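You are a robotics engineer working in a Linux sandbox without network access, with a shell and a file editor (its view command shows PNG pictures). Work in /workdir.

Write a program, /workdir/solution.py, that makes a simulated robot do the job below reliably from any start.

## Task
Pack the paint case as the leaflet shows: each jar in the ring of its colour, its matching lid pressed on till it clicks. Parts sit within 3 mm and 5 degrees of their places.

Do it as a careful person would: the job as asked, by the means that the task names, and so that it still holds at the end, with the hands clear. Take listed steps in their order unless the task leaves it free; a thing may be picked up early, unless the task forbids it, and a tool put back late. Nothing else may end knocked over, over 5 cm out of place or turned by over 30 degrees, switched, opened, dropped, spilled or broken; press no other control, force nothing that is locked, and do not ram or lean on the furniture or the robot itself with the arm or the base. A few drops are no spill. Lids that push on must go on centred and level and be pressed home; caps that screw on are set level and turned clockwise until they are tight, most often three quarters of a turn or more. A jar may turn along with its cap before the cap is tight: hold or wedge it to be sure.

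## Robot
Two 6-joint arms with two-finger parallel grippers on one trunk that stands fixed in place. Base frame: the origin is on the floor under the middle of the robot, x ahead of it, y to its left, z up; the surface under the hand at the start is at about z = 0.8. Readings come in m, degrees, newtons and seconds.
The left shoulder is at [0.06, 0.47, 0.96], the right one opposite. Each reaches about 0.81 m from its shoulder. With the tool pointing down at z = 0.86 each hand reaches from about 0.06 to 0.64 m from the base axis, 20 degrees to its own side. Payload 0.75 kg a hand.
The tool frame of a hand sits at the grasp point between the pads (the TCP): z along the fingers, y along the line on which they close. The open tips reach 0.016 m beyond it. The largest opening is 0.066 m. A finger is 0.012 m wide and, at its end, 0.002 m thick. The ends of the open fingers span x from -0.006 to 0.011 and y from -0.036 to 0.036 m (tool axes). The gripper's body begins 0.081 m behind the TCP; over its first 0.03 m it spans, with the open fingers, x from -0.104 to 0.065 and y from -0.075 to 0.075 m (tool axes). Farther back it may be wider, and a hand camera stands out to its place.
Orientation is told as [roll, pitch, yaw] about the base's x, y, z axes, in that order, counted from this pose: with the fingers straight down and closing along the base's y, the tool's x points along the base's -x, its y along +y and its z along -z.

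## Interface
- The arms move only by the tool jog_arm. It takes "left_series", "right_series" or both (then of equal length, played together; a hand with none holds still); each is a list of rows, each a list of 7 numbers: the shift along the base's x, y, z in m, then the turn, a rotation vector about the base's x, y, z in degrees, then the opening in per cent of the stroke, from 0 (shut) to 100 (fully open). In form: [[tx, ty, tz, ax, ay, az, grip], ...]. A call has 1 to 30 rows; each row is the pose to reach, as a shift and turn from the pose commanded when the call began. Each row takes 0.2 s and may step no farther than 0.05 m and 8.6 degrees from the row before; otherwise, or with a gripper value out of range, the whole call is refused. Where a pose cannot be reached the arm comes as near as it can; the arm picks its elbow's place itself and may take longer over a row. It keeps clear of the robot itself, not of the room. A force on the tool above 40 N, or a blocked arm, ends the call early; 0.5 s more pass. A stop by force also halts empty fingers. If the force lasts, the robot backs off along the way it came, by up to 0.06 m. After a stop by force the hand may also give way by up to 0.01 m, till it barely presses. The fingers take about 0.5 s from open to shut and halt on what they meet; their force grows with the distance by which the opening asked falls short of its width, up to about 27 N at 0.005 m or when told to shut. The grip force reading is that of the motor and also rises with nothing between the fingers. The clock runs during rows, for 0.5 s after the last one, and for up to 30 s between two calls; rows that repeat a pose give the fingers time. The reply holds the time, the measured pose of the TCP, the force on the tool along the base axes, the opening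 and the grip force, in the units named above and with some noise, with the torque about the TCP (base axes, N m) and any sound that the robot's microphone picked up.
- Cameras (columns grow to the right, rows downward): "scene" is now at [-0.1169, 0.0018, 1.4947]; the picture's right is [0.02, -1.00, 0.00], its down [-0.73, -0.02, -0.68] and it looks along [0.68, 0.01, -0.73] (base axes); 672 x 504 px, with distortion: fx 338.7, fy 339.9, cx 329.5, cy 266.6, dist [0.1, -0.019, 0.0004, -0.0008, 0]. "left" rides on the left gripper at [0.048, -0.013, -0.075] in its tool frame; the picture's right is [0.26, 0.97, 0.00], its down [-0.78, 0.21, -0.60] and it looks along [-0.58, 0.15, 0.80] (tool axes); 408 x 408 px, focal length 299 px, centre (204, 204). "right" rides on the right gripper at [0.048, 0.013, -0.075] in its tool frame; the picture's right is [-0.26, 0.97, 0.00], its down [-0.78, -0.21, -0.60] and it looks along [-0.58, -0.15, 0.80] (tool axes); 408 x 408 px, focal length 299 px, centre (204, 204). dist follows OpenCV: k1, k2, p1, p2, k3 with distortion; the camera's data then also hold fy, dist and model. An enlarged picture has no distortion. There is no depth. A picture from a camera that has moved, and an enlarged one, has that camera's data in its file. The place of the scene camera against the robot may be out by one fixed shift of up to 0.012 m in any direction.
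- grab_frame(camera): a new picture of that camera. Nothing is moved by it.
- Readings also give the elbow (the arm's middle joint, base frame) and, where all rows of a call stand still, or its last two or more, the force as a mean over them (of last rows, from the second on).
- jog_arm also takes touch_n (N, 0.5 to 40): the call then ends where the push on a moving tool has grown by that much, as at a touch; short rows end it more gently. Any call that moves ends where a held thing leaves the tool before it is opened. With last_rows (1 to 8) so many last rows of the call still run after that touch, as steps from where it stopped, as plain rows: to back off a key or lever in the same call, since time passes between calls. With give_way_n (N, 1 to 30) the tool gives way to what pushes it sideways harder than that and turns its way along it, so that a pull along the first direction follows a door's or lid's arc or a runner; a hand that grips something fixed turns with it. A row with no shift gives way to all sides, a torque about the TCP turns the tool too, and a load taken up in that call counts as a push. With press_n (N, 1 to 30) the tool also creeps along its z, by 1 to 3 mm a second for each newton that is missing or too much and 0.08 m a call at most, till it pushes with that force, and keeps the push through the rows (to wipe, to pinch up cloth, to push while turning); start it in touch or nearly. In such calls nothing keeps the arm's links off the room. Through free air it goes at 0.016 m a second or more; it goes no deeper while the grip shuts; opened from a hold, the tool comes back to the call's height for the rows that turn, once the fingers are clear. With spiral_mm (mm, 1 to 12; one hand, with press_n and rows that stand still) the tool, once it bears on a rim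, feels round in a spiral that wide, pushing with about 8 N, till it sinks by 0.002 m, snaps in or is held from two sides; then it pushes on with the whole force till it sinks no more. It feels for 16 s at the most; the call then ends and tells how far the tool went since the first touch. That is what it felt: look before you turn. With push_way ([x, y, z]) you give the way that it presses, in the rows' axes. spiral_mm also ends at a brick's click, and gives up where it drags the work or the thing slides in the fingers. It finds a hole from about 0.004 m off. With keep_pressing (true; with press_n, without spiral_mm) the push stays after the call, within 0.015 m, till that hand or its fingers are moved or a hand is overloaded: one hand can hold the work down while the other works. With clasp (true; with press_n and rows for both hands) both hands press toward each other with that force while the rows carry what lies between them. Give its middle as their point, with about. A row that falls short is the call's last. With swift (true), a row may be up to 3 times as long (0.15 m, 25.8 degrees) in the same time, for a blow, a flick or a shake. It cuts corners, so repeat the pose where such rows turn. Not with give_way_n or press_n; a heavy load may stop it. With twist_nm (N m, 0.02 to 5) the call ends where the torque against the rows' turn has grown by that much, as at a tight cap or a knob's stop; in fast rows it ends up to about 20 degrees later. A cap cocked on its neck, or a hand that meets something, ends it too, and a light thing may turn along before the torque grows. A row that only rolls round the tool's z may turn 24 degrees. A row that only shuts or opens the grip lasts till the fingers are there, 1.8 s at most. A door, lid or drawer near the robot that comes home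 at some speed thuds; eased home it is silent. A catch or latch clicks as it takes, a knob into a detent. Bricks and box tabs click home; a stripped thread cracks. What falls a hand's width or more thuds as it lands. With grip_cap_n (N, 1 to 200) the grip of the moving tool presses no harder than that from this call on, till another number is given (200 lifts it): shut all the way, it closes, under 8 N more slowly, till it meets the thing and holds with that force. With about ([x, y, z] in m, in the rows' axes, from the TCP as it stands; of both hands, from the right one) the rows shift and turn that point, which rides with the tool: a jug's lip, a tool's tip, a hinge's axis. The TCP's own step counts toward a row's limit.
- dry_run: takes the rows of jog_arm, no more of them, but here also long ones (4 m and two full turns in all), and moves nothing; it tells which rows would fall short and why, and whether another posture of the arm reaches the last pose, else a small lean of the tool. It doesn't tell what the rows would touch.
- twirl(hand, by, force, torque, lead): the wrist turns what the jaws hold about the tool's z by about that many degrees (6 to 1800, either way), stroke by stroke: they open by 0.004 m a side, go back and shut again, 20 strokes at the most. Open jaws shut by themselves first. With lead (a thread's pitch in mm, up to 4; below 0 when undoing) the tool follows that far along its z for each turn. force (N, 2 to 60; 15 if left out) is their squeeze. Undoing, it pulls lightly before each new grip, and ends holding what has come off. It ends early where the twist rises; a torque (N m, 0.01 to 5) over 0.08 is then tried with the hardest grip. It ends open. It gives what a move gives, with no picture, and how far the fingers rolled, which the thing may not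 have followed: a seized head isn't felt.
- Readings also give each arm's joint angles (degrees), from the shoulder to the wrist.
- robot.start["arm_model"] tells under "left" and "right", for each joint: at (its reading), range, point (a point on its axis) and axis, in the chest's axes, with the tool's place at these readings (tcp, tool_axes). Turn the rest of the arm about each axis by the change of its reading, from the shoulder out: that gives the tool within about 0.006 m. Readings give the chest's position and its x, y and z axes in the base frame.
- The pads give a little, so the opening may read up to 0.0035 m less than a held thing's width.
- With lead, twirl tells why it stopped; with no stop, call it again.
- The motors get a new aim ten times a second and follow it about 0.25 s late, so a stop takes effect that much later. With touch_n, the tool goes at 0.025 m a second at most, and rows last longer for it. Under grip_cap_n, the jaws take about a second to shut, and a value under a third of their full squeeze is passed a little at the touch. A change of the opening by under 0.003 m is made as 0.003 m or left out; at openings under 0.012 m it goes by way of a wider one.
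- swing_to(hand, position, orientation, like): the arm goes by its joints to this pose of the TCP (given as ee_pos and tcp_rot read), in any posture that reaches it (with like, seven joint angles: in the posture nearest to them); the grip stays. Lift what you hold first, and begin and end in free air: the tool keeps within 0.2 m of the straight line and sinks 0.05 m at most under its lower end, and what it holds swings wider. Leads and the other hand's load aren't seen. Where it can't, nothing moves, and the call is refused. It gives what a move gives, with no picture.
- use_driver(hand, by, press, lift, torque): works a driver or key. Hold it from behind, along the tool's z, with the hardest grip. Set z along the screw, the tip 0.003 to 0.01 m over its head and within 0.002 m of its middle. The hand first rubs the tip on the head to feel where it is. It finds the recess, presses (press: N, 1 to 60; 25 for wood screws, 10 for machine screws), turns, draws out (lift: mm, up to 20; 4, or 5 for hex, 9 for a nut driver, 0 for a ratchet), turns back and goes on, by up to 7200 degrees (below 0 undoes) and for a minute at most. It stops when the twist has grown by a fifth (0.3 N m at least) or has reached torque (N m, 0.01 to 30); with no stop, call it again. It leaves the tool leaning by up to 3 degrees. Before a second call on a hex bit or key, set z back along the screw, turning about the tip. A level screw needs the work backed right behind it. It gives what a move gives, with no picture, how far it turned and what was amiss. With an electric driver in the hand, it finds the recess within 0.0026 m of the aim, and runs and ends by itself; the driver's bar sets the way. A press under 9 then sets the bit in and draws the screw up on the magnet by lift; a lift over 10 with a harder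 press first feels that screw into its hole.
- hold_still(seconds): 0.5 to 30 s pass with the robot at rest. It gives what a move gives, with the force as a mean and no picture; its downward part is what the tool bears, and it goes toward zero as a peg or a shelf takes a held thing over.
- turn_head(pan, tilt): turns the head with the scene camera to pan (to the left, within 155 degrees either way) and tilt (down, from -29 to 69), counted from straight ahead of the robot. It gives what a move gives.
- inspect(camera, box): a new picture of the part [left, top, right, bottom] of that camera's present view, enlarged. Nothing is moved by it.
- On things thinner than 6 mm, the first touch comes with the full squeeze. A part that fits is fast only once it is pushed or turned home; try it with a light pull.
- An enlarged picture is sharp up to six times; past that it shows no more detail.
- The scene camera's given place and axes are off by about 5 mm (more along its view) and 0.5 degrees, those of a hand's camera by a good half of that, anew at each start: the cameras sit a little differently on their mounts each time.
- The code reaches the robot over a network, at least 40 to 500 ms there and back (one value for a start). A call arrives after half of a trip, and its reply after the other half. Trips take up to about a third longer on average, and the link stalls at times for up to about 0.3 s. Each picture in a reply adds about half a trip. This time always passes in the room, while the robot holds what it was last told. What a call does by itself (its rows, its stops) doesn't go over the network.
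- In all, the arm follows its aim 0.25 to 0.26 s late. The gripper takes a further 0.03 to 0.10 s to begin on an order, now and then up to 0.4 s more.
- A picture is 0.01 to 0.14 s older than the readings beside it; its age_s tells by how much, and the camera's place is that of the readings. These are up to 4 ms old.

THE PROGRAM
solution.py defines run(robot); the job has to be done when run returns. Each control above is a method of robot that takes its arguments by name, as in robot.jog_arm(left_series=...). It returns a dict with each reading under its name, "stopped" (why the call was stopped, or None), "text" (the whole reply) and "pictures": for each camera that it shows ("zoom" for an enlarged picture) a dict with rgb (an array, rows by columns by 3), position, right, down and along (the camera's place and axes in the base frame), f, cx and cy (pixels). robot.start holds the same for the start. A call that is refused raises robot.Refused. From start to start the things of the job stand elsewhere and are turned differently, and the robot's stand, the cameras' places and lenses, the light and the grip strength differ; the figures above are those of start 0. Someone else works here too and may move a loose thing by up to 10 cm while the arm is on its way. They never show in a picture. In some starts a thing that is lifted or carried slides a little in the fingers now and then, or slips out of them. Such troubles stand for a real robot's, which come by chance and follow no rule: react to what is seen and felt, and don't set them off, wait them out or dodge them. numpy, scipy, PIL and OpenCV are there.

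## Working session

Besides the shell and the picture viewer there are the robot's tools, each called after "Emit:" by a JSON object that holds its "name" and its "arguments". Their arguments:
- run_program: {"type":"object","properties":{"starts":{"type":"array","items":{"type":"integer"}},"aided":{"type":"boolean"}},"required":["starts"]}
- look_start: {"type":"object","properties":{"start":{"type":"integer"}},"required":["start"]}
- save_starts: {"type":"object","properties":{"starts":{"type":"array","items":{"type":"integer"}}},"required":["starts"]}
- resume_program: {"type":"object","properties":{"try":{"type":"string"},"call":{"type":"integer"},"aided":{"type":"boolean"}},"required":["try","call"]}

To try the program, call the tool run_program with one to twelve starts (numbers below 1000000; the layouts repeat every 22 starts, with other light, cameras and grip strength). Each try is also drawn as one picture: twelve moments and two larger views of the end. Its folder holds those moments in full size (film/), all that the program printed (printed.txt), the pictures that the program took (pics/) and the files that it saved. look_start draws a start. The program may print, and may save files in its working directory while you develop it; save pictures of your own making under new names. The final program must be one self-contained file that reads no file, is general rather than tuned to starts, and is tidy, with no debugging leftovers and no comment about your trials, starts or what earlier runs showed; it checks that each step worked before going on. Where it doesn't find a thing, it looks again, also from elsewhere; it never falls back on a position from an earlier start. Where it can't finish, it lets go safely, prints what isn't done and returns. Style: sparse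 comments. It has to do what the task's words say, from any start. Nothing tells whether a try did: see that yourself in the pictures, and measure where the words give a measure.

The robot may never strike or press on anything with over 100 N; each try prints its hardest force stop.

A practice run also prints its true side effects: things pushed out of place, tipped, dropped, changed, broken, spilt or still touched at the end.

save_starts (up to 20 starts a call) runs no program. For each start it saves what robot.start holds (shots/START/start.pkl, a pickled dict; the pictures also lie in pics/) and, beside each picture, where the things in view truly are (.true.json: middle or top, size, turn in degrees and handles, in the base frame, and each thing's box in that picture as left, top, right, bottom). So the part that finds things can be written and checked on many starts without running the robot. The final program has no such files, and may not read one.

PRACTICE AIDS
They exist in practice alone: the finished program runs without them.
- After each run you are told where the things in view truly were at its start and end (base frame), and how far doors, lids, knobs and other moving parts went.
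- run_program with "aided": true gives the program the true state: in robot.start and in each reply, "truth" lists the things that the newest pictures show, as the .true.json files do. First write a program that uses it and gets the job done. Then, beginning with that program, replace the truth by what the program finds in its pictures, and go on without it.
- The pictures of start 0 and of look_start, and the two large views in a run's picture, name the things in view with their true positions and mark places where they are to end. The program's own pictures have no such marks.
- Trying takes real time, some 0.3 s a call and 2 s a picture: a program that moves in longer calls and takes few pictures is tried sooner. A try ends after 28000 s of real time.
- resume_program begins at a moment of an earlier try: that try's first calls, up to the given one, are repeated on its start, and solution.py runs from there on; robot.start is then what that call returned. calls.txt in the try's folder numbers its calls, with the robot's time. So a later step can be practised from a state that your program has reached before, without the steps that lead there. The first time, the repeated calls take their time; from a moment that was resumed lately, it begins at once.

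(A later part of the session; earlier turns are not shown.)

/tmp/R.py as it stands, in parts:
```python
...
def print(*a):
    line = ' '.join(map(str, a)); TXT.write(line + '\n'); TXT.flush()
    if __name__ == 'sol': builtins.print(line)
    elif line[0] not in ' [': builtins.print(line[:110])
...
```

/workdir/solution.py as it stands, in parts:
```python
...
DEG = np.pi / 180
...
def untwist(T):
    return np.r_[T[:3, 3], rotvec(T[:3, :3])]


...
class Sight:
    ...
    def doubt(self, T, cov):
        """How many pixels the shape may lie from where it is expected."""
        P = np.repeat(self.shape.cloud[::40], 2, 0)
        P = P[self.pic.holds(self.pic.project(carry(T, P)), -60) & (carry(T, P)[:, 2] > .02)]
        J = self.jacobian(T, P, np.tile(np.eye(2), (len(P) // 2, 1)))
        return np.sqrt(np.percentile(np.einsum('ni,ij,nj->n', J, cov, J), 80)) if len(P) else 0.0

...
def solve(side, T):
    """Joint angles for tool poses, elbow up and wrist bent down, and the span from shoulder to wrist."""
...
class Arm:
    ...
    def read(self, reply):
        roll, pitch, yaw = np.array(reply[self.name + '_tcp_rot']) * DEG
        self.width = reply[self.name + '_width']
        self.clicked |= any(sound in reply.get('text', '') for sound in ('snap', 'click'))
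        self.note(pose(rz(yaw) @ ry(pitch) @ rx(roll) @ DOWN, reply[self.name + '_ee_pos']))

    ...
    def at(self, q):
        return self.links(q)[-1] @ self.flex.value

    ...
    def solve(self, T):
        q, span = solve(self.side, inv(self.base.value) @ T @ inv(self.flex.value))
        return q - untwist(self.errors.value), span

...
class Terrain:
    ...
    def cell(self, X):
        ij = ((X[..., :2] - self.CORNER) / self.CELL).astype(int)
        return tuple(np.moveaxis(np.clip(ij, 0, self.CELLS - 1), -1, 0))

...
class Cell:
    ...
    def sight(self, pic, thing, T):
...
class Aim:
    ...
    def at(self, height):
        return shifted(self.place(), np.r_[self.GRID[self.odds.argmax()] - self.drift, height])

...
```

View /tmp/m.jpg

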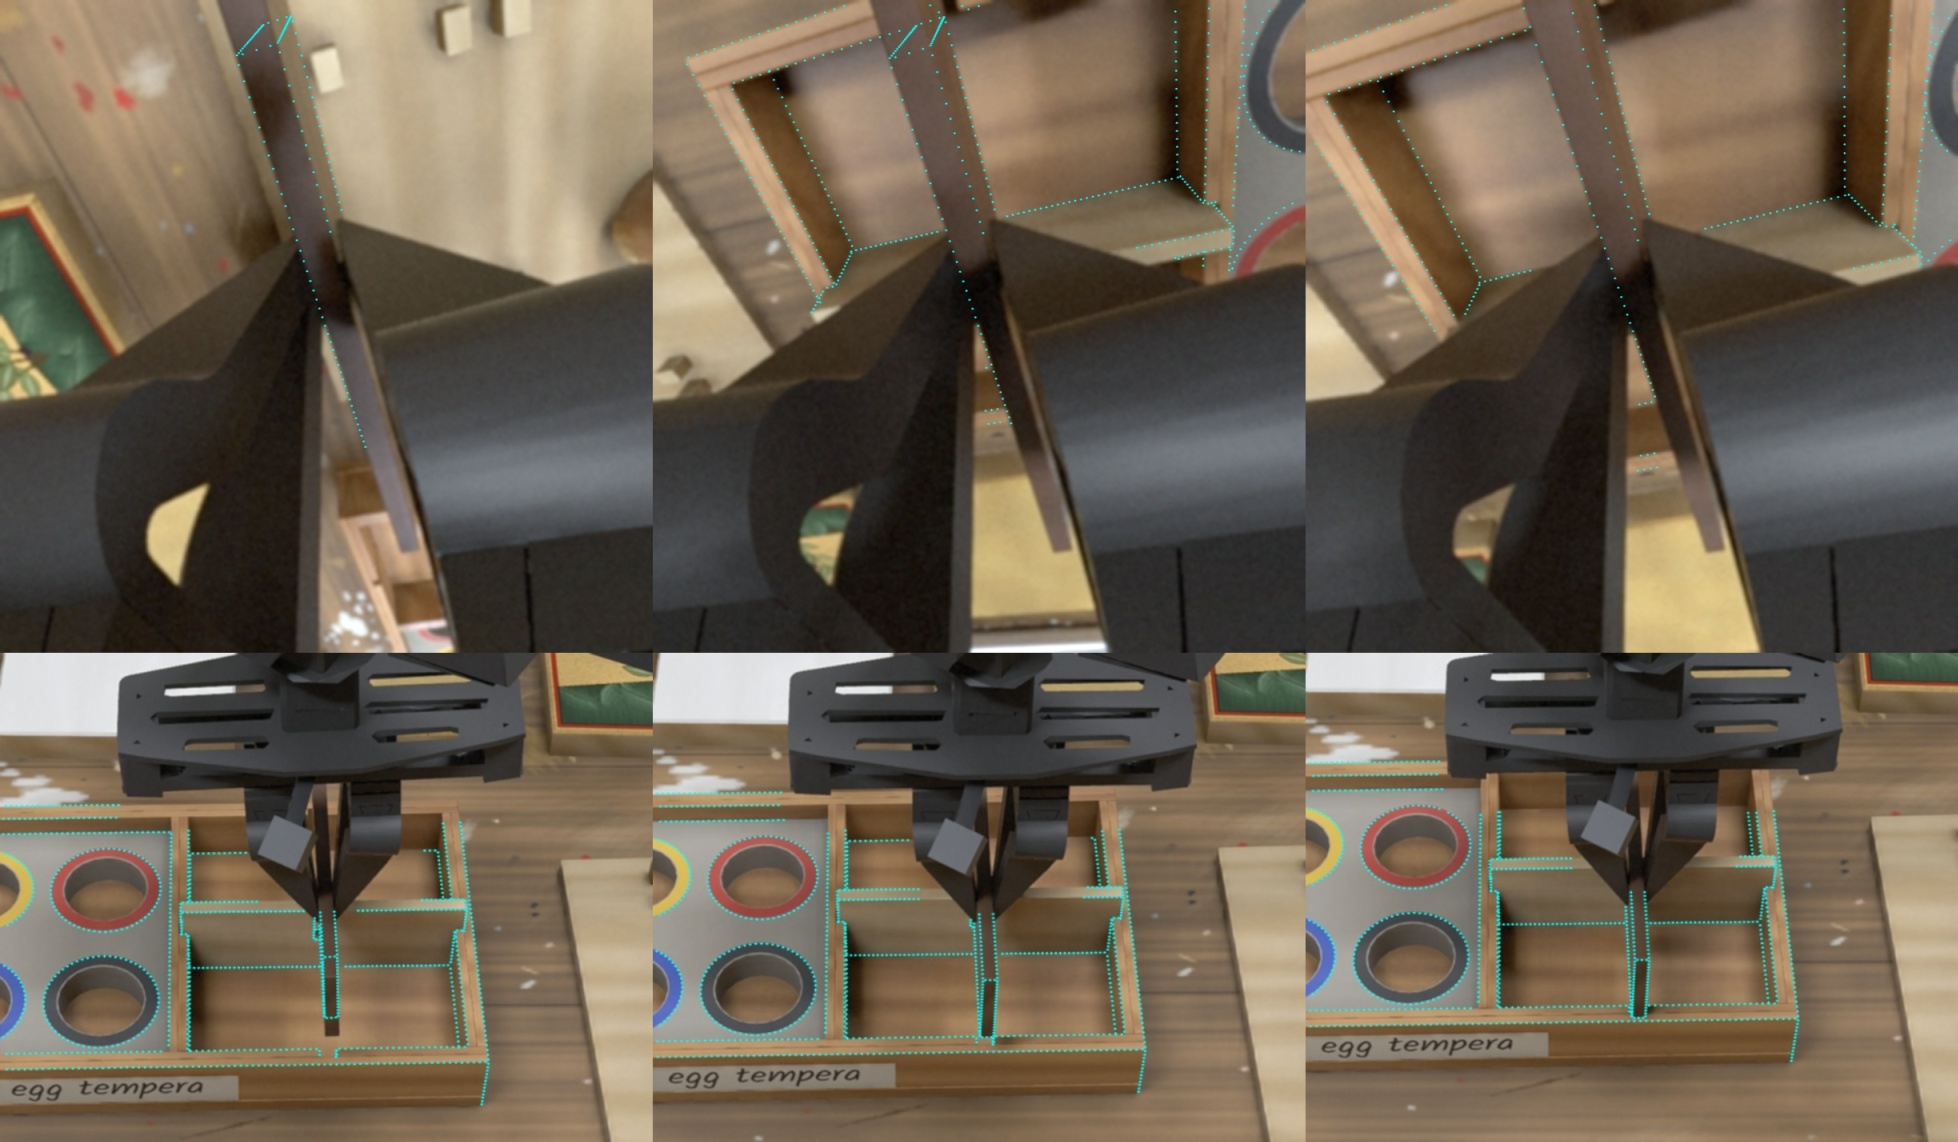

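```bash
cd /tmp/rp; python3 -c "
import cv2,numpy as np
ims=[cv2.imread(f'ov_00{n}.jpg') for n in (30,57,59)]
cv2.imwrite('/tmp/m.jpg',cv2.resize(np.hstack(ims),None,fx=.8,fy=.8,interpolation=cv2.INTER_AREA))
"; sed -n 28,72p /workdir/runs/054_start2045/log.txt | cut -c1-200
```

```text
   [24] right soap share 0.84 paint 1.00 d [-4.44  2.97  3.86] [3.29 3.58 1.41] mah 1.9  
   [24] scene soap share 0.91 paint 1.00 d [ 2.74 -3.27 -4.67] [-1.59  0.67  0.45] mah 4.5  
  search l white lid [(0.46, 17, (334, 564)), (0.43, 17, (334, 564)), (0.42, 23, (327, 570))]
   [27] left white lid share 0.70 paint 1.00 d [ 3.67 -1.57  4.16] [-2.16 -3.53  0.77] mah 1.5  
   [27] scene white lid share 0.85 paint 0.98 d [-8.19  5.36  6.5 ] [12.8  15.94 -0.21] mah 4.2  
[27] fetch pale divider right cost 0.1 lean 0 pinch [-25.   0.  28.] tilt 0 stops 1 t=137 clock=83
   [30] right pale divider share 0.77 paint 0.90 d [1.17 2.59 5.64] [-1.73 -0.14  0.13] mah 3.9  
   [30] right bottle share 0.37 paint 0.86 d [1.86 8.63 2.79] [ 8.08 -7.83 -0.08] mah 2.9  
   [30] right dark divider share 0.69 paint 0.73 d [2.47 6.02 4.81] [ 0.06 -0.23  0.34] mah 3.3  
   [32] right pale divider share 0.63 paint 0.93 d [-0.54  0.29  0.73] [0.09 0.12 0.  ] mah 0.9  
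   [32] right dark divider share 0.72 paint 0.67 d [ 0.23  0.1  -0.33] [-0.14  0.    0.  ] mah 1.2  
  [35] grasp pale divider [-0.97  0.72  0.47  0.45  0.19 -0.12] lean 0 z 0.8089
  [38] swing pale divider 0.36/0.75 0.09/0.84 0.18/0.76 0.16/0.77 0.24/0.73 0.34/0.74 0.36/0.75 0.35/0.76 0.24/0.78 0.41/0.79 0.24/0.91 0.35/0.93
   [38] right pale divider share 0.56 paint 0.68 d [-0.91  0.56 -1.7 ] [-0.3   1.38 -0.4 ] mah 1.1  
  [38] deliver pale divider cost 0.0 stop 0 w 5.0 
   [40] right case share 0.50 paint 0.68 d [ 2.16  1.14 -6.09] [-0.27 -0.56 -0.26] mah 3.8  
  [40] swing pale divider 0.34/0.76 0.04/0.76 0.14/0.69 0.22/0.72 0.34/0.71 0.36/0.75 0.34/0.76 0.30/0.74 0.22/0.75 0.41/0.92 0.10/0.80 0.34/0.77
   [40] right pale divider share 0.57 paint 0.52 d [0.09 0.11 0.06] [ 0.21 -0.4   0.01] mah 0.9  
   [41] scene case share 0.92 paint 0.98 d [ 0.08 -0.39  0.5 ] [ 0.06  0.01 -0.05] mah 1.5  
   [41] scene pale divider share 0.95 paint 0.98 d [ 0.23  0.4  -1.57] [-0.06 -0.17 -0.02] mah 3.7  
   [43] right case share 0.48 paint 0.71 d [-0.04  0.06 -0.19] [-0.01  0.06 -0.01] mah 1.0  
  [43] swing pale divider 0.29/0.76 0.01/0.77 0.05/0.71 0.09/0.73 0.28/0.71 0.29/0.75 0.29/0.76 0.27/0.75 0.20/0.74 0.26/0.76 0.13/0.79 0.33/0.80
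   [43] right pale divider share 0.54 paint 0.45 d [0.05 0.01 0.32] [0.08 0.03 0.03] mah 0.9  
   [44] scene case share 0.93 paint 0.98 d [ 0.03 -0.13  0.39] [ 0.04  0.   -0.  ] mah 1.3  
   [44] scene pale divider share 0.95 paint 0.97 d [-0.18  0.07 -0.35] [ 0.06 -0.04  0.04] mah 1.4  
  [45] ready pale divider [ 0.29 -0.16 29.01 -0.13 -0.14  0.03] lean 1
  [46] peck pale divider 26 ok [ 0.42 -0.07 22.78 -0.03 -0.06 -0.01]
   [47] right case share 0.48 paint 0.70 d [-0.01  0.14  0.06] [ 0.01  0.05 -0.02] mah 0.6  
  [47] swing pale divider 0.35/0.73 0.02/0.77 0.09/0.71 0.12/0.73 0.29/0.71 0.32/0.75 0.35/0.73 0.27/0.74 0.20/0.75 0.30/0.75 0.25/0.86 0.33/0.78
   [47] right pale divider share 0.55 paint 0.44 d [ 0.11 -0.06  0.29] [ 0.06  0.14 -0.09] mah 0.6  
   [48] scene case share 0.93 paint 0.97 d [-0.04 -0.1   0.29] [0.02 0.   0.01] mah 1.1  
   [48] scene pale divider share 0.95 paint 0.94 d [-0.17  0.11 -0.62] [ 0.09 -0.18  0.04] mah 2.1  
  [48] ends pale divider [-3.28 -3.41] [ 0.37 -0.27 22.65 -0.19 -0.08 -0.07]
  [52] sunk pale divider [ 0.34 -0.19  0.04  0.03  0.07 -0.11] true@52 [ 1.02  0.36 -0.  ] tilt 0
   [55] right case share 0.60 paint 0.80 d [ 1.35 -0.47 -0.77] [-0.06 -0.14  0.07] mah 2.5  
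   [55] right pale divider share 0.72 paint 0.92 d [-0.28  0.19  0.87] [-0.08  0.47 -0.09] mah 1.0  
  [55] placed pale divider [ 0.57 -0.37  0.81  0.13 -0.41 -0.2 ] true@55 [ 1.02  0.36 -0.  ] tilt 0
[55] fetch dark divider right cost 0.1 lean 0 pinch [-33.   0.  28.] tilt 1 stops 1 t=194 clock=130
   [57] right dark divider share 0.75 paint 0.99 d [ 0.14 -1.12 -0.46] [ 0.36 -0.03 -0.22] mah 1.7  
   [59] right dark divider share 0.63 paint 0.98 d [0.56 0.11 0.03] [-0.15 -0.13 -0.13] mah 0.9  
  [62] grasp dark divider [-0.12  0.73 -0.31 -0.04  0.02 -0.07] lean 0 z 0.8105
   [65] right dark divider share 0.59 paint 0.82 d [-0.88 -0.4  -0.02] [-0.38  0.87 -0.11] mah 0.7  
  [65] deliver dark divider cost 0.0 stop 0 w 5.0 
   [67] right case share 0.74 paint 0.94 d [ 3.99  0.15 -1.07] [ 0.1  -0.55  0.08] mah 3.3  
   [67] right pale divider share 0.69 paint 0.89 d [-0.23 -0.46  0.07] [-0.34 -0.98  0.05] mah 2.1  
```

View /tmp/m.jpg

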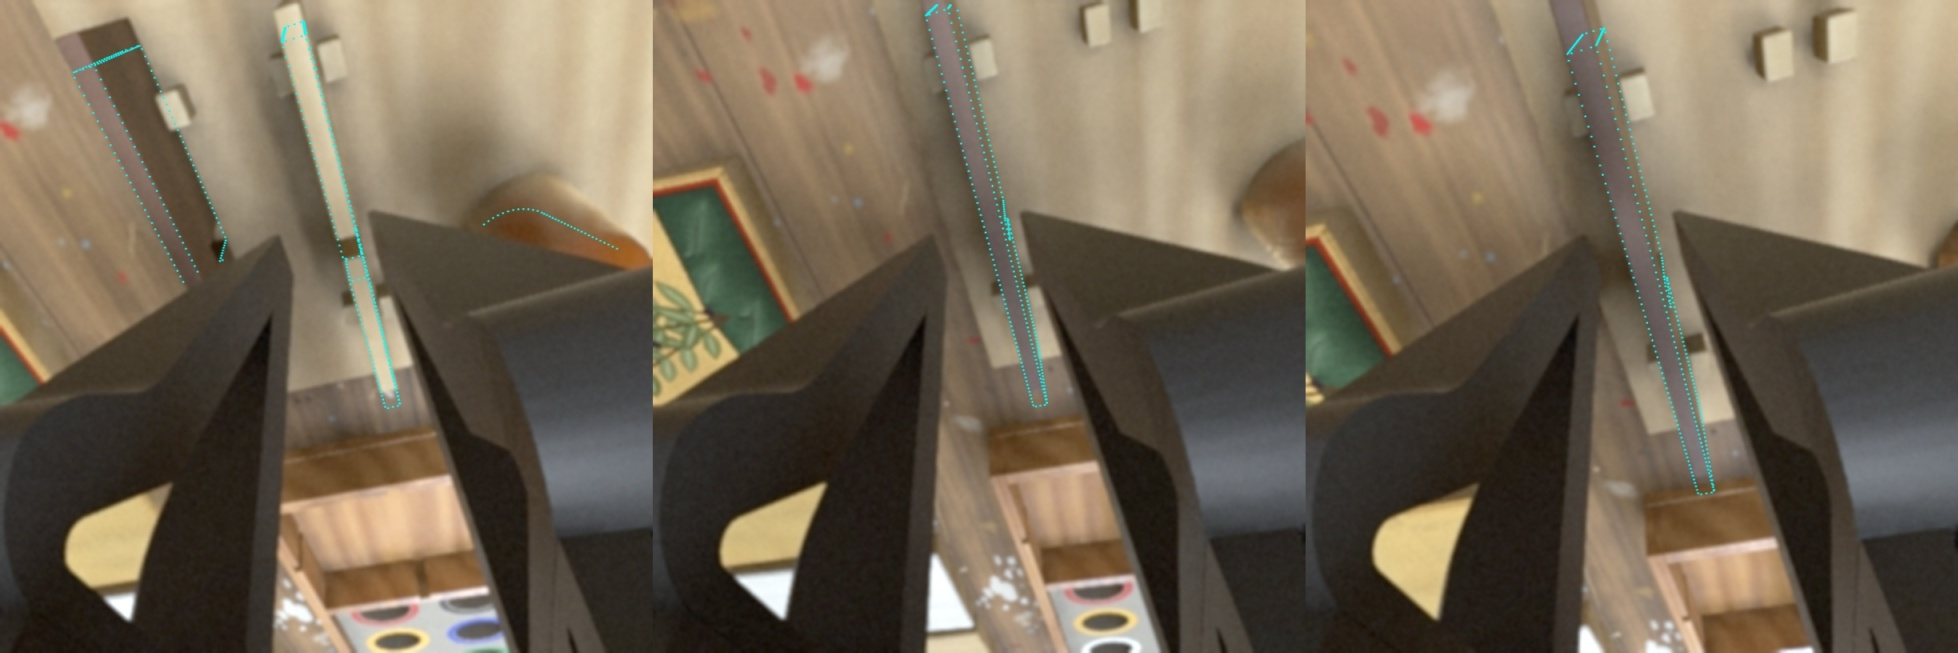

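```bash
cd /workdir; sed -n 1,31p runs/054_start2045/log.txt | cut -c1-200; cd /tmp/rp; python3 -c "
import cv2,numpy as np
ims=[cv2.imread(f'ov_00{n}.jpg') for n in (14,16,19,21)]
print([i.shape for i in ims], cv2.imread('ov_0024.jpg').shape, cv2.imread('ov_0012.jpg').shape)
m=np.vstack([np.hstack(ims[:3]),np.hstack([ims[3],cv2.imread('ov_0024.jpg'),cv2.imread('ov_0040.jpg')])])
cv2.imwrite('/tmp/m.jpg',cv2.resize(m,None,fx=.8,fy=.8,interpolation=cv2.INTER_AREA))
"
```

```text
   [12] scene case share 0.95 paint 0.96 d [-0.23 -3.76  4.97] [0.29 0.35 1.47] mah 1.6  
   [12] scene case share 0.96 paint 0.97 d [-0.03  0.03  0.02] [0.02 0.04 0.02] mah 0.3  
   [12] scene mill share 0.61 paint 0.79 d [-0.03 -0.02  0.05] [ 0.02 -0.   -0.  ] mah 0.0  
   [12] scene rack share 0.81 paint 0.80 d [-0.79  1.23 -0.88] [0.07 0.05 0.08] mah 0.4  
   [12] scene muller share 0.79 paint 0.88 d [-1.83  1.21  2.27] [-0.1  -0.11 -0.04] mah 0.8  
   [12] scene bottle share 0.72 paint 0.79 d [-1.39  0.49  1.77] [-0.1 -0.  -0. ] mah 0.6  
   [12] scene soap share 0.92 paint 1.00 d [ 0.18 -0.52 -1.12] [ 0.02  0.04 -0.13] mah 0.3  
   [12] scene cup share 0.94 paint 0.87 d [ 0.09 -0.07 -0.12] [-0.01 -0.01  0.  ] mah 0.0  
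   [12] scene dark divider share 0.91 paint 0.95 d [0.16 0.31 0.39] [-0.06 -0.05  0.05] mah 0.2  
   [12] scene pale divider share 0.93 paint 0.99 d [0.17 0.31 0.41] [-0.03 -0.05  0.05] mah 0.2  
   [12] scene yellow jar share 0.87 paint 0.93 d [-0.12 -0.07  0.17] [ 0.03 -0.04  0.  ] mah 0.1  
   [12] scene red jar share 0.79 paint 0.83 d [-0.36 -0.32  0.42] [ 0.   -0.03  0.01] mah 0.2  
   [12] scene green jar share 0.77 paint 0.74 d [-1.2  -0.69  1.46] [-0.03 -0.06  0.02] mah 0.6  
   [12] scene blue jar share 0.80 paint 0.81 d [-0.94 -0.99  1.23] [ 0.03 -0.05  0.02] mah 0.5  
   [12] scene white jar share 0.73 paint 0.85 d [-0.41 -0.26  0.69] [ 0.1  -0.15  0.01] mah 0.3  
   [12] scene black jar share 0.89 paint 0.93 d [-1.18 -0.91  1.38] [-0.01 -0.06  0.01] mah 0.6  
   [12] scene yellow lid share 0.78 paint 0.98 d [-0.27  1.26 -1.68] [-0.34 -0.53 -0.47] mah 0.7  
   [12] scene red lid share 0.67 paint 0.94 d [-1.47  0.79 -2.17] [-0.22  0.35  0.22] mah 0.8  
   [12] scene green lid share 0.63 paint 0.88 d [-0.98  0.34 -1.16] [-0.16 -0.05  0.03] mah 0.4  
   [12] scene blue lid share 0.65 paint 0.94 d [-0.02  0.04 -0.08] [-0.09  0.12  0.09] mah 0.1  
   [12] scene white lid share 0.86 paint 0.98 d [-0.17 -0.28 -0.16] [-0.02  0.01 -0.01] mah 0.1  
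   [12] scene black lid share 0.83 paint 0.98 d [-0.28  1.08 -1.14] [ 0.08  0.02 -0.01] mah 0.4  
   [14] left case share 0.92 paint 0.92 d [ 13.72 -30.72  -1.76] [-2.32 -1.56 -0.66] mah 2.6  
   [16] left case share 0.92 paint 0.92 d [-1.31 -0.97 -0.09] [ 0.01 -0.02 -0.05] mah 1.6  
   [19] right case share 0.85 paint 0.91 d [  4.69 -17.95   4.03] [ 2.12 -0.94 -0.46] mah 4.4  
   [21] right case share 0.85 paint 0.87 d [-0.4   2.79  3.25] [0.88 0.53 0.06] mah 3.4  
  search r soap [(0.86, 23, (276, -336)), (0.86, 23, (276, -336)), (0.86, 23, (276, -336))]
   [24] right soap share 0.84 paint 1.00 d [-4.44  2.97  3.86] [3.29 3.58 1.41] mah 1.9  
   [24] scene soap share 0.91 paint 1.00 d [ 2.74 -3.27 -4.67] [-1.59  0.67  0.45] mah 4.5  
  search l white lid [(0.46, 17, (334, 564)), (0.43, 17, (334, 564)), (0.42, 23, (327, 570))]
   [27] left white lid share 0.70 paint 1.00 d [ 3.67 -1.57  4.16] [-2.16 -3.53  0.77] mah 1.5  
[(816, 816, 3), (816, 816, 3), (816, 816, 3), (816, 816, 3)] (816, 816, 3) (865, 2526, 3)
```

View /tmp/m.jpg

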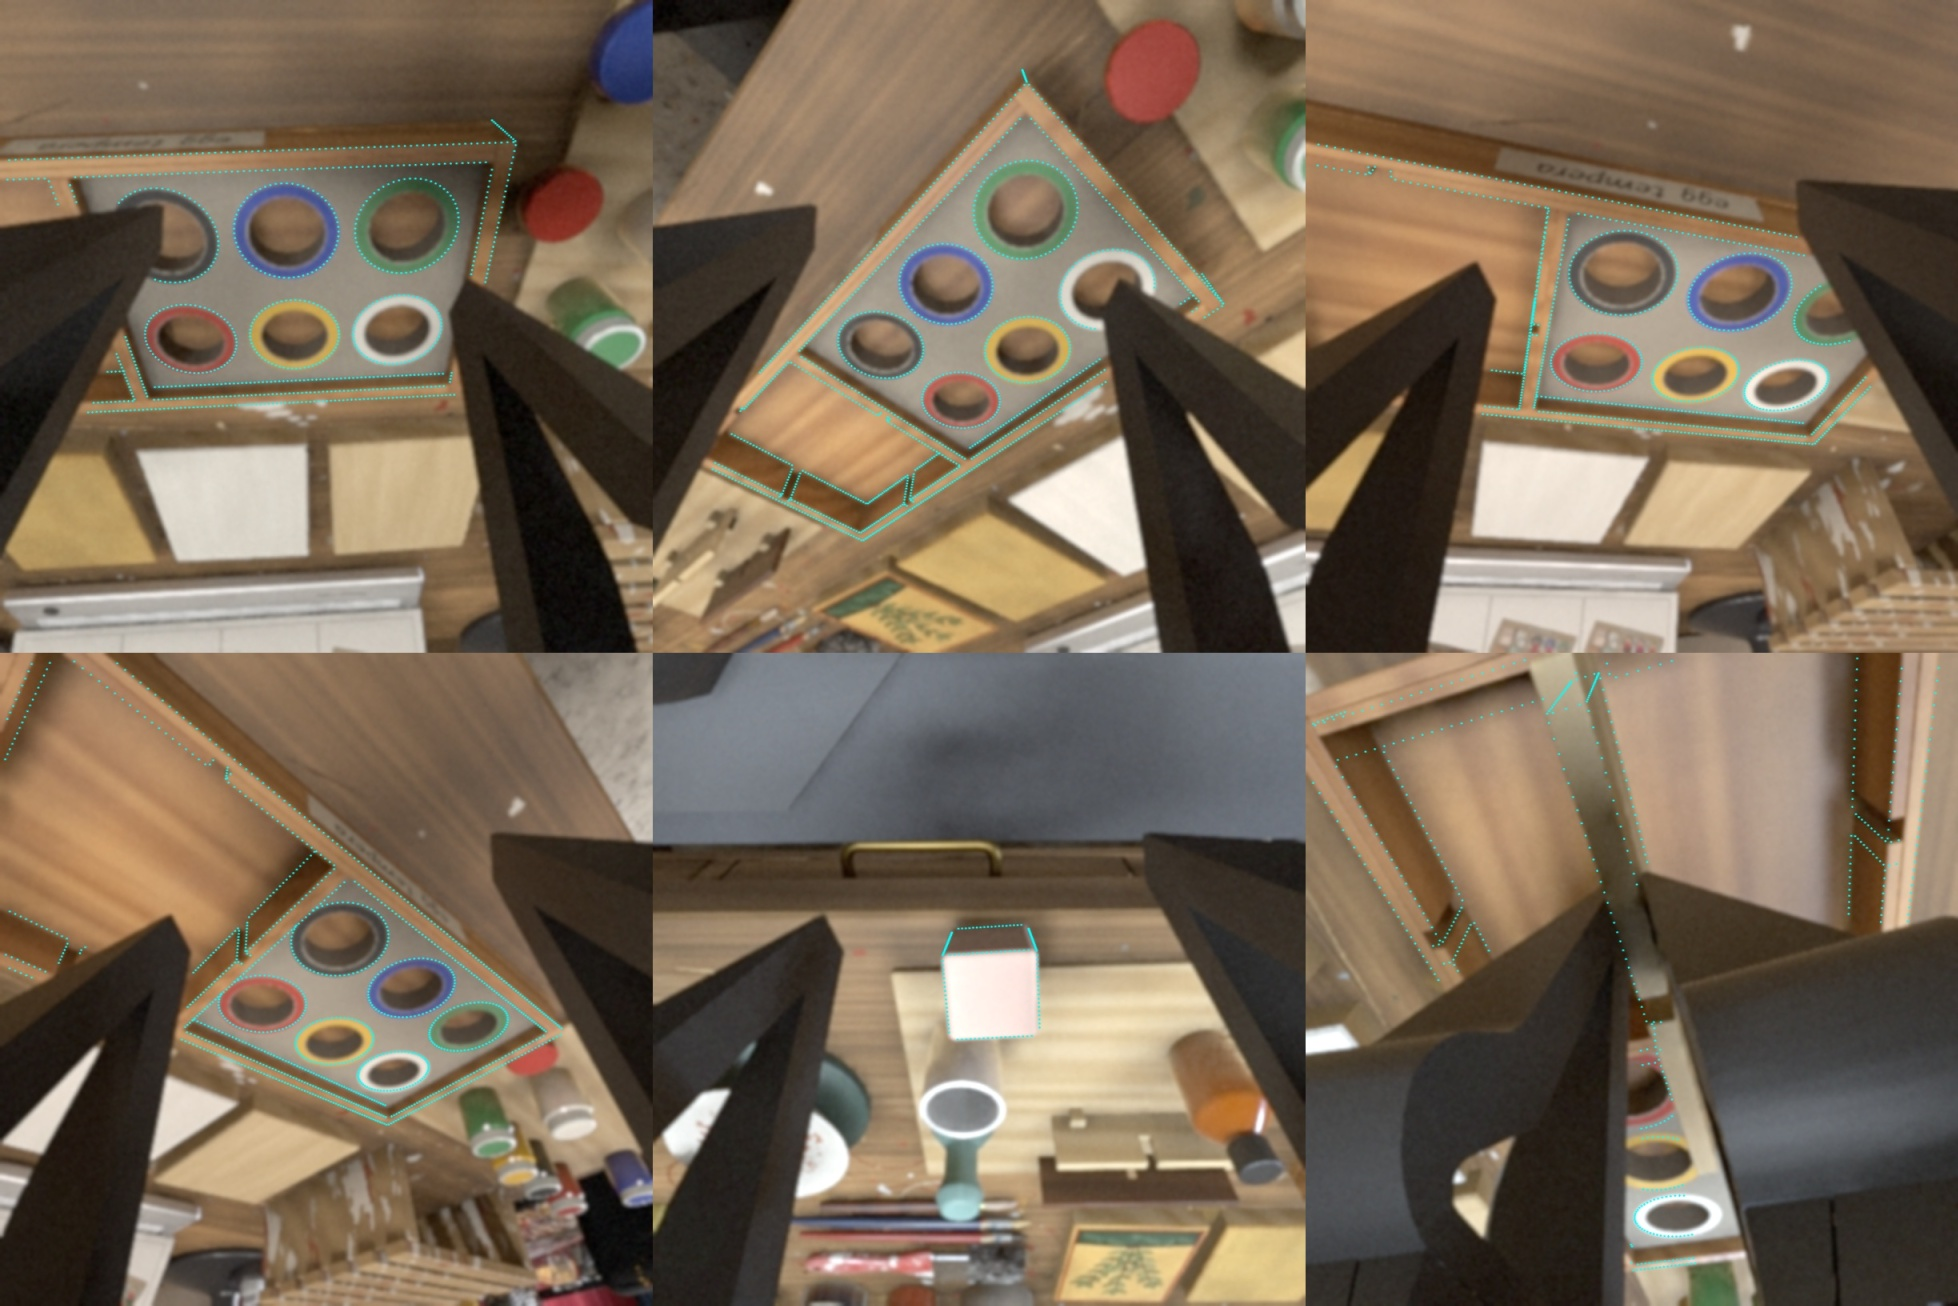

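```bash
cd /workdir/dev; cat > t64.py <<'E'
"joint errors as learnt over a replay"
import sys,os; import at as A
run,n=sys.argv[1],int(sys.argv[2])
src=open(os.environ.get('SRC') or f'/workdir/runs/{run}/solution.py').read()+'''
_trace=trace
def trace(cell,pic,thing,sight,T,d,S,share,there):
    _trace(cell,pic,thing,sight,T,d,S,share,there); R=cell.robot
    if pic.arm:
        a=pic.arm; sd=np.sqrt(np.diag(cell.belief.P))
        builtins.print(R.n,a.name,thing.name[:9].ljust(9),f'{share:.2f} mah {np.sqrt(d@np.linalg.solve(S,d)):.1f} doubt {sight.doubt(T,S):.0f}px','err',untwist(a.errors.value)/DEG,'sd',sd[a.errors.span]/DEG,'mount',a.mount.value[:3,3]*1e3)
'''
open('/tmp/R64.py','w').write(src)
try: A.at(run,n,src='/tmp/R64.py',quiet=True,save=int(os.environ.get('SAVE',0)))
except SystemExit: pass
E
time python3 t64.py 054_start2045 95; cat replay.py
```

```text
14 left case      0.92 mah 2.6 doubt 24px err [-1.89  0.93 -1.21 -2.84  0.13 -0.5 ] sd [0.37 0.47 0.67 0.36 0.54 0.57] mount [ 53.34 -11.21 -75.73]
16 left case      0.92 mah 1.6 doubt 2px err [-1.71  1.1  -1.55 -2.84  0.34 -0.24] sd [0.32 0.43 0.59 0.25 0.45 0.46] mount [ 53.33 -11.18 -75.68]
19 right case      0.85 mah 4.4 doubt 27px err [-2.78  1.13 -2.36  2.48  0.29 -3.42] sd [0.28 0.5  0.9  0.38 0.67 0.47] mount [ 47.23  11.34 -73.32]
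21 right case      0.85 mah 3.4 doubt 2px err [-2.52  1.23 -2.54  2.33  1.04 -2.86] sd [0.26 0.39 0.62 0.28 0.46 0.42] mount [ 47.23  10.84 -73.38]
24 right soap      0.84 mah 1.9 doubt 9px err [-2.38  1.17 -2.49  2.13  1.   -2.61] sd [0.26 0.37 0.57 0.28 0.45 0.41] mount [ 47.19  10.81 -73.38]
27 left white lid 0.70 mah 1.5 doubt 5px err [-1.51  0.94 -1.3  -2.84  0.23 -0.14] sd [0.32 0.41 0.54 0.26 0.46 0.46] mount [ 53.31 -11.22 -75.66]
30 right pale divi 0.77 mah 3.9 doubt 5px err [-2.14  1.72 -3.19  2.13  1.85 -2.31] sd [0.24 0.33 0.47 0.24 0.39 0.36] mount [ 47.43  10.72 -73.34]
30 right bottle    0.37 mah 2.9 doubt 18px err [-2.16  1.74 -3.2   2.06  1.85 -2.34] sd [0.24 0.33 0.47 0.24 0.39 0.36] mount [ 47.41  10.68 -73.37]
30 right dark divi 0.69 mah 3.3 doubt 3px err [-2.27  1.84 -3.42  2.08  1.84 -2.42] sd [0.21 0.33 0.46 0.22 0.38 0.35] mount [ 47.41  10.73 -73.39]
32 right pale divi 0.63 mah 0.9 doubt 3px err [-2.26  1.86 -3.44  2.09  1.85 -2.42] sd [0.21 0.32 0.45 0.22 0.37 0.35] mount [ 47.41  10.75 -73.38]
32 right dark divi 0.72 mah 1.2 doubt 1px err [-2.29  1.85 -3.47  2.1   1.91 -2.43] sd [0.2  0.32 0.45 0.21 0.37 0.35] mount [ 47.44  10.71 -73.37]
38 right pale divi 0.56 mah 1.1 doubt 7px err [-2.29  1.85 -3.46  2.1   1.9  -2.43] sd [0.2  0.32 0.45 0.21 0.37 0.35] mount [ 47.45  10.66 -73.42]
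40 right case      0.50 mah 3.8 doubt 3px err [-2.2   1.24 -3.24  2.13  1.81 -2.55] sd [0.18 0.25 0.41 0.19 0.32 0.29] mount [ 47.46  10.74 -73.35]
40 right pale divi 0.57 mah 0.9 doubt 2px err [-2.2   1.24 -3.24  2.13  1.81 -2.55] sd [0.18 0.25 0.41 0.19 0.32 0.29] mount [ 47.46  10.74 -73.35]
43 right case      0.48 mah 1.0 doubt 1px err [-2.13  1.31 -3.33  2.1   1.82 -2.47] sd [0.17 0.25 0.41 0.19 0.31 0.28] mount [ 47.43  10.85 -73.39]
43 right pale divi 0.54 mah 0.9 doubt 2px err [-2.13  1.32 -3.33  2.09  1.82 -2.46] sd [0.17 0.25 0.41 0.19 0.31 0.28] mount [ 47.43  10.86 -73.39]
47 right case      0.48 mah 0.6 doubt 1px err [-2.12  1.32 -3.34  2.09  1.83 -2.46] sd [0.17 0.25 0.41 0.19 0.31 0.28] mount [ 47.43  10.86 -73.39]
47 right pale divi 0.55 mah 0.6 doubt 4px err [-2.12  1.32 -3.34  2.09  1.83 -2.46] sd [0.17 0.25 0.41 0.19 0.31 0.28] mount [ 47.43  10.86 -73.39]
55 right case      0.60 mah 2.5 doubt 1px err [-2.09  1.25 -3.26  2.1   1.71 -2.41] sd [0.17 0.25 0.4  0.18 0.3  0.27] mount [ 47.44  10.84 -73.41]
55 right pale divi 0.72 mah 1.0 doubt 4px err [-2.09  1.26 -3.26  2.1   1.7  -2.41] sd [0.17 0.25 0.4  0.18 0.3  0.27] mount [ 47.44  10.84 -73.41]
57 right dark divi 0.75 mah 1.7 doubt 3px err [-2.09  1.24 -3.22  2.08  1.67 -2.43] sd [0.18 0.25 0.39 0.19 0.31 0.28] mount [ 47.41  10.84 -73.42]
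59 right dark divi 0.63 mah 0.9 doubt 3px err [-2.1   1.25 -3.23  2.07  1.68 -2.44] sd [0.18 0.25 0.39 0.19 0.31 0.28] mount [ 47.41  10.82 -73.42]
65 right dark divi 0.59 mah 0.7 doubt 6px err [-2.1   1.25 -3.23  2.07  1.69 -2.43] sd [0.19 0.25 0.39 0.19 0.31 0.28] mount [ 47.4   10.83 -73.4 ]
67 right case      0.74 mah 3.3 doubt 4px err [-1.99  1.23 -3.28  2.2   1.38 -2.35] sd [0.18 0.24 0.4  0.18 0.29 0.27] mount [ 47.41  11.   -73.55]
67 right pale divi 0.69 mah 2.1 doubt 2px err [-1.99  1.22 -3.28  2.24  1.4  -2.36] sd [0.18 0.24 0.4  0.18 0.29 0.27] mount [ 47.38  11.09 -73.55]
67 right dark divi 0.67 mah 1.2 doubt 3px err [-1.99  1.22 -3.28  2.24  1.4  -2.36] sd [0.18 0.24 0.4  0.18 0.29 0.27] mount [ 47.39  11.09 -73.57]
70 right case      0.74 mah 1.0 doubt 1px err [-1.91  1.15 -3.12  2.2   1.4  -2.3 ] sd [0.18 0.24 0.39 0.17 0.29 0.27] mount [ 47.56  11.48 -73.49]
70 right pale divi 0.71 mah 2.0 doubt 1px err [-1.9   1.14 -3.11  2.21  1.41 -2.3 ] sd [0.18 0.24 0.39 0.17 0.29 0.27] mount [ 47.54  11.52 -73.49]
70 right dark divi 0.65 mah 0.9 doubt 2px err [-1.9   1.14 -3.11  2.21  1.41 -2.3 ] sd [0.18 0.24 0.39 0.17 0.29 0.27] mount [ 47.54  11.53 -73.49]
76 right case      0.78 mah 1.4 doubt 2px err [-1.89  1.11 -3.1   2.24  1.42 -2.27] sd [0.17 0.24 0.39 0.17 0.29 0.26] mount [ 47.54  11.59 -73.49]
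76 right pale divi 0.70 mah 1.5 doubt 1px err [-1.89  1.11 -3.1   2.25  1.43 -2.28] sd [0.17 0.24 0.39 0.17 0.29 0.26] mount [ 47.53  11.62 -73.49]
76 right dark divi 0.86 mah 2.0 doubt 5px err [-1.89  1.12 -3.12  2.25  1.45 -2.29] sd [0.17 0.24 0.39 0.17 0.28 0.26] mount [ 47.54  11.64 -73.48]
80 right case      0.74 mah 1.0 doubt 1px err [-1.87  1.1  -3.08  2.24  1.42 -2.24] sd [0.17 0.23 0.39 0.17 0.28 0.26] mount [ 47.55  11.66 -73.48]
80 right pale divi 0.73 mah 1.2 doubt 0px err [-1.87  1.09 -3.08  2.25  1.43 -2.25] sd [0.17 0.23 0.39 0.17 0.28 0.26] mount [ 47.56  11.69 -73.47]
80 right dark divi 0.78 mah 0.6 doubt 3px err [-1.87  1.1  -3.08  2.25  1.43 -2.26] sd [0.17 0.23 0.39 0.17 0.28 0.26] mount [ 47.56  11.7  -73.47]
86 right case      0.72 mah 0.8 doubt 1px err [-1.85  1.05 -3.    2.25  1.4  -2.23] sd [0.17 0.23 0.38 0.17 0.28 0.26] mount [ 47.57  11.72 -73.48]
86 right pale divi 0.72 mah 1.3 doubt 1px err [-1.86  1.04 -3.    2.25  1.4  -2.23] sd [0.17 0.23 0.38 0.17 0.28 0.26] mount [ 47.57  11.73 -73.48]
86 right dark divi 0.81 mah 0.9 doubt 4px err [-1.86  1.04 -3.    2.25  1.4  -2.23] sd [0.17 0.23 0.38 0.17 0.28 0.26] mount [ 47.57  11.73 -73.48]
89 right case      0.87 mah 0.7 doubt 1px err [-1.86  1.06 -3.03  2.26  1.42 -2.23] sd [0.17 0.23 0.38 0.17 0.28 0.26] mount [ 47.57  11.75 -73.47]
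89 right pale divi 0.67 mah 1.5 doubt 1px err [-1.86  1.06 -3.03  2.26  1.43 -2.23] sd [0.17 0.23 0.38 0.17 0.28 0.26] mount [ 47.57  11.75 -73.47]
89 right dark divi 0.85 mah 0.8 doubt 5px err [-1.86  1.06 -3.03  2.26  1.43 -2.23] sd [0.17 0.23 0.38 0.17 0.28 0.26] mount [ 47.57  11.76 -73.47]
import sys,pickle,os
class Replay:
    class Refused(Exception): pass
    def __init__(s,run): s.L=pickle.load(open(f'/workdir/runs/{run}/log.pkl','rb')); s.start=s.L[0][2]; s.i=0
    def __getattr__(s,name):
        def f(**k):
            s.i+=1
            if s.i>=len(s.L) or s.L[s.i][0]!=name: print('DIVERGED at',s.i,name); raise SystemExit
            return s.L[s.i][2]
        return f
def module(path):
    g={'__name__':'sol'}; exec(compile(open(path).read(),path,'exec'),g); g['dump']=lambda:None; return g
if __name__=='__main__':
    os.makedirs('/tmp/rp',exist_ok=True); os.chdir('/tmp/rp'); os.system('rm -f ov_*')
    g=module(sys.argv[2] if len(sys.argv)>2 else f'/workdir/runs/{sys.argv[1]}/solution.py'); g['run'](Replay(sys.argv[1]))
real	1m25.406s
user	1m36.401s
sys	0m0.374s
```

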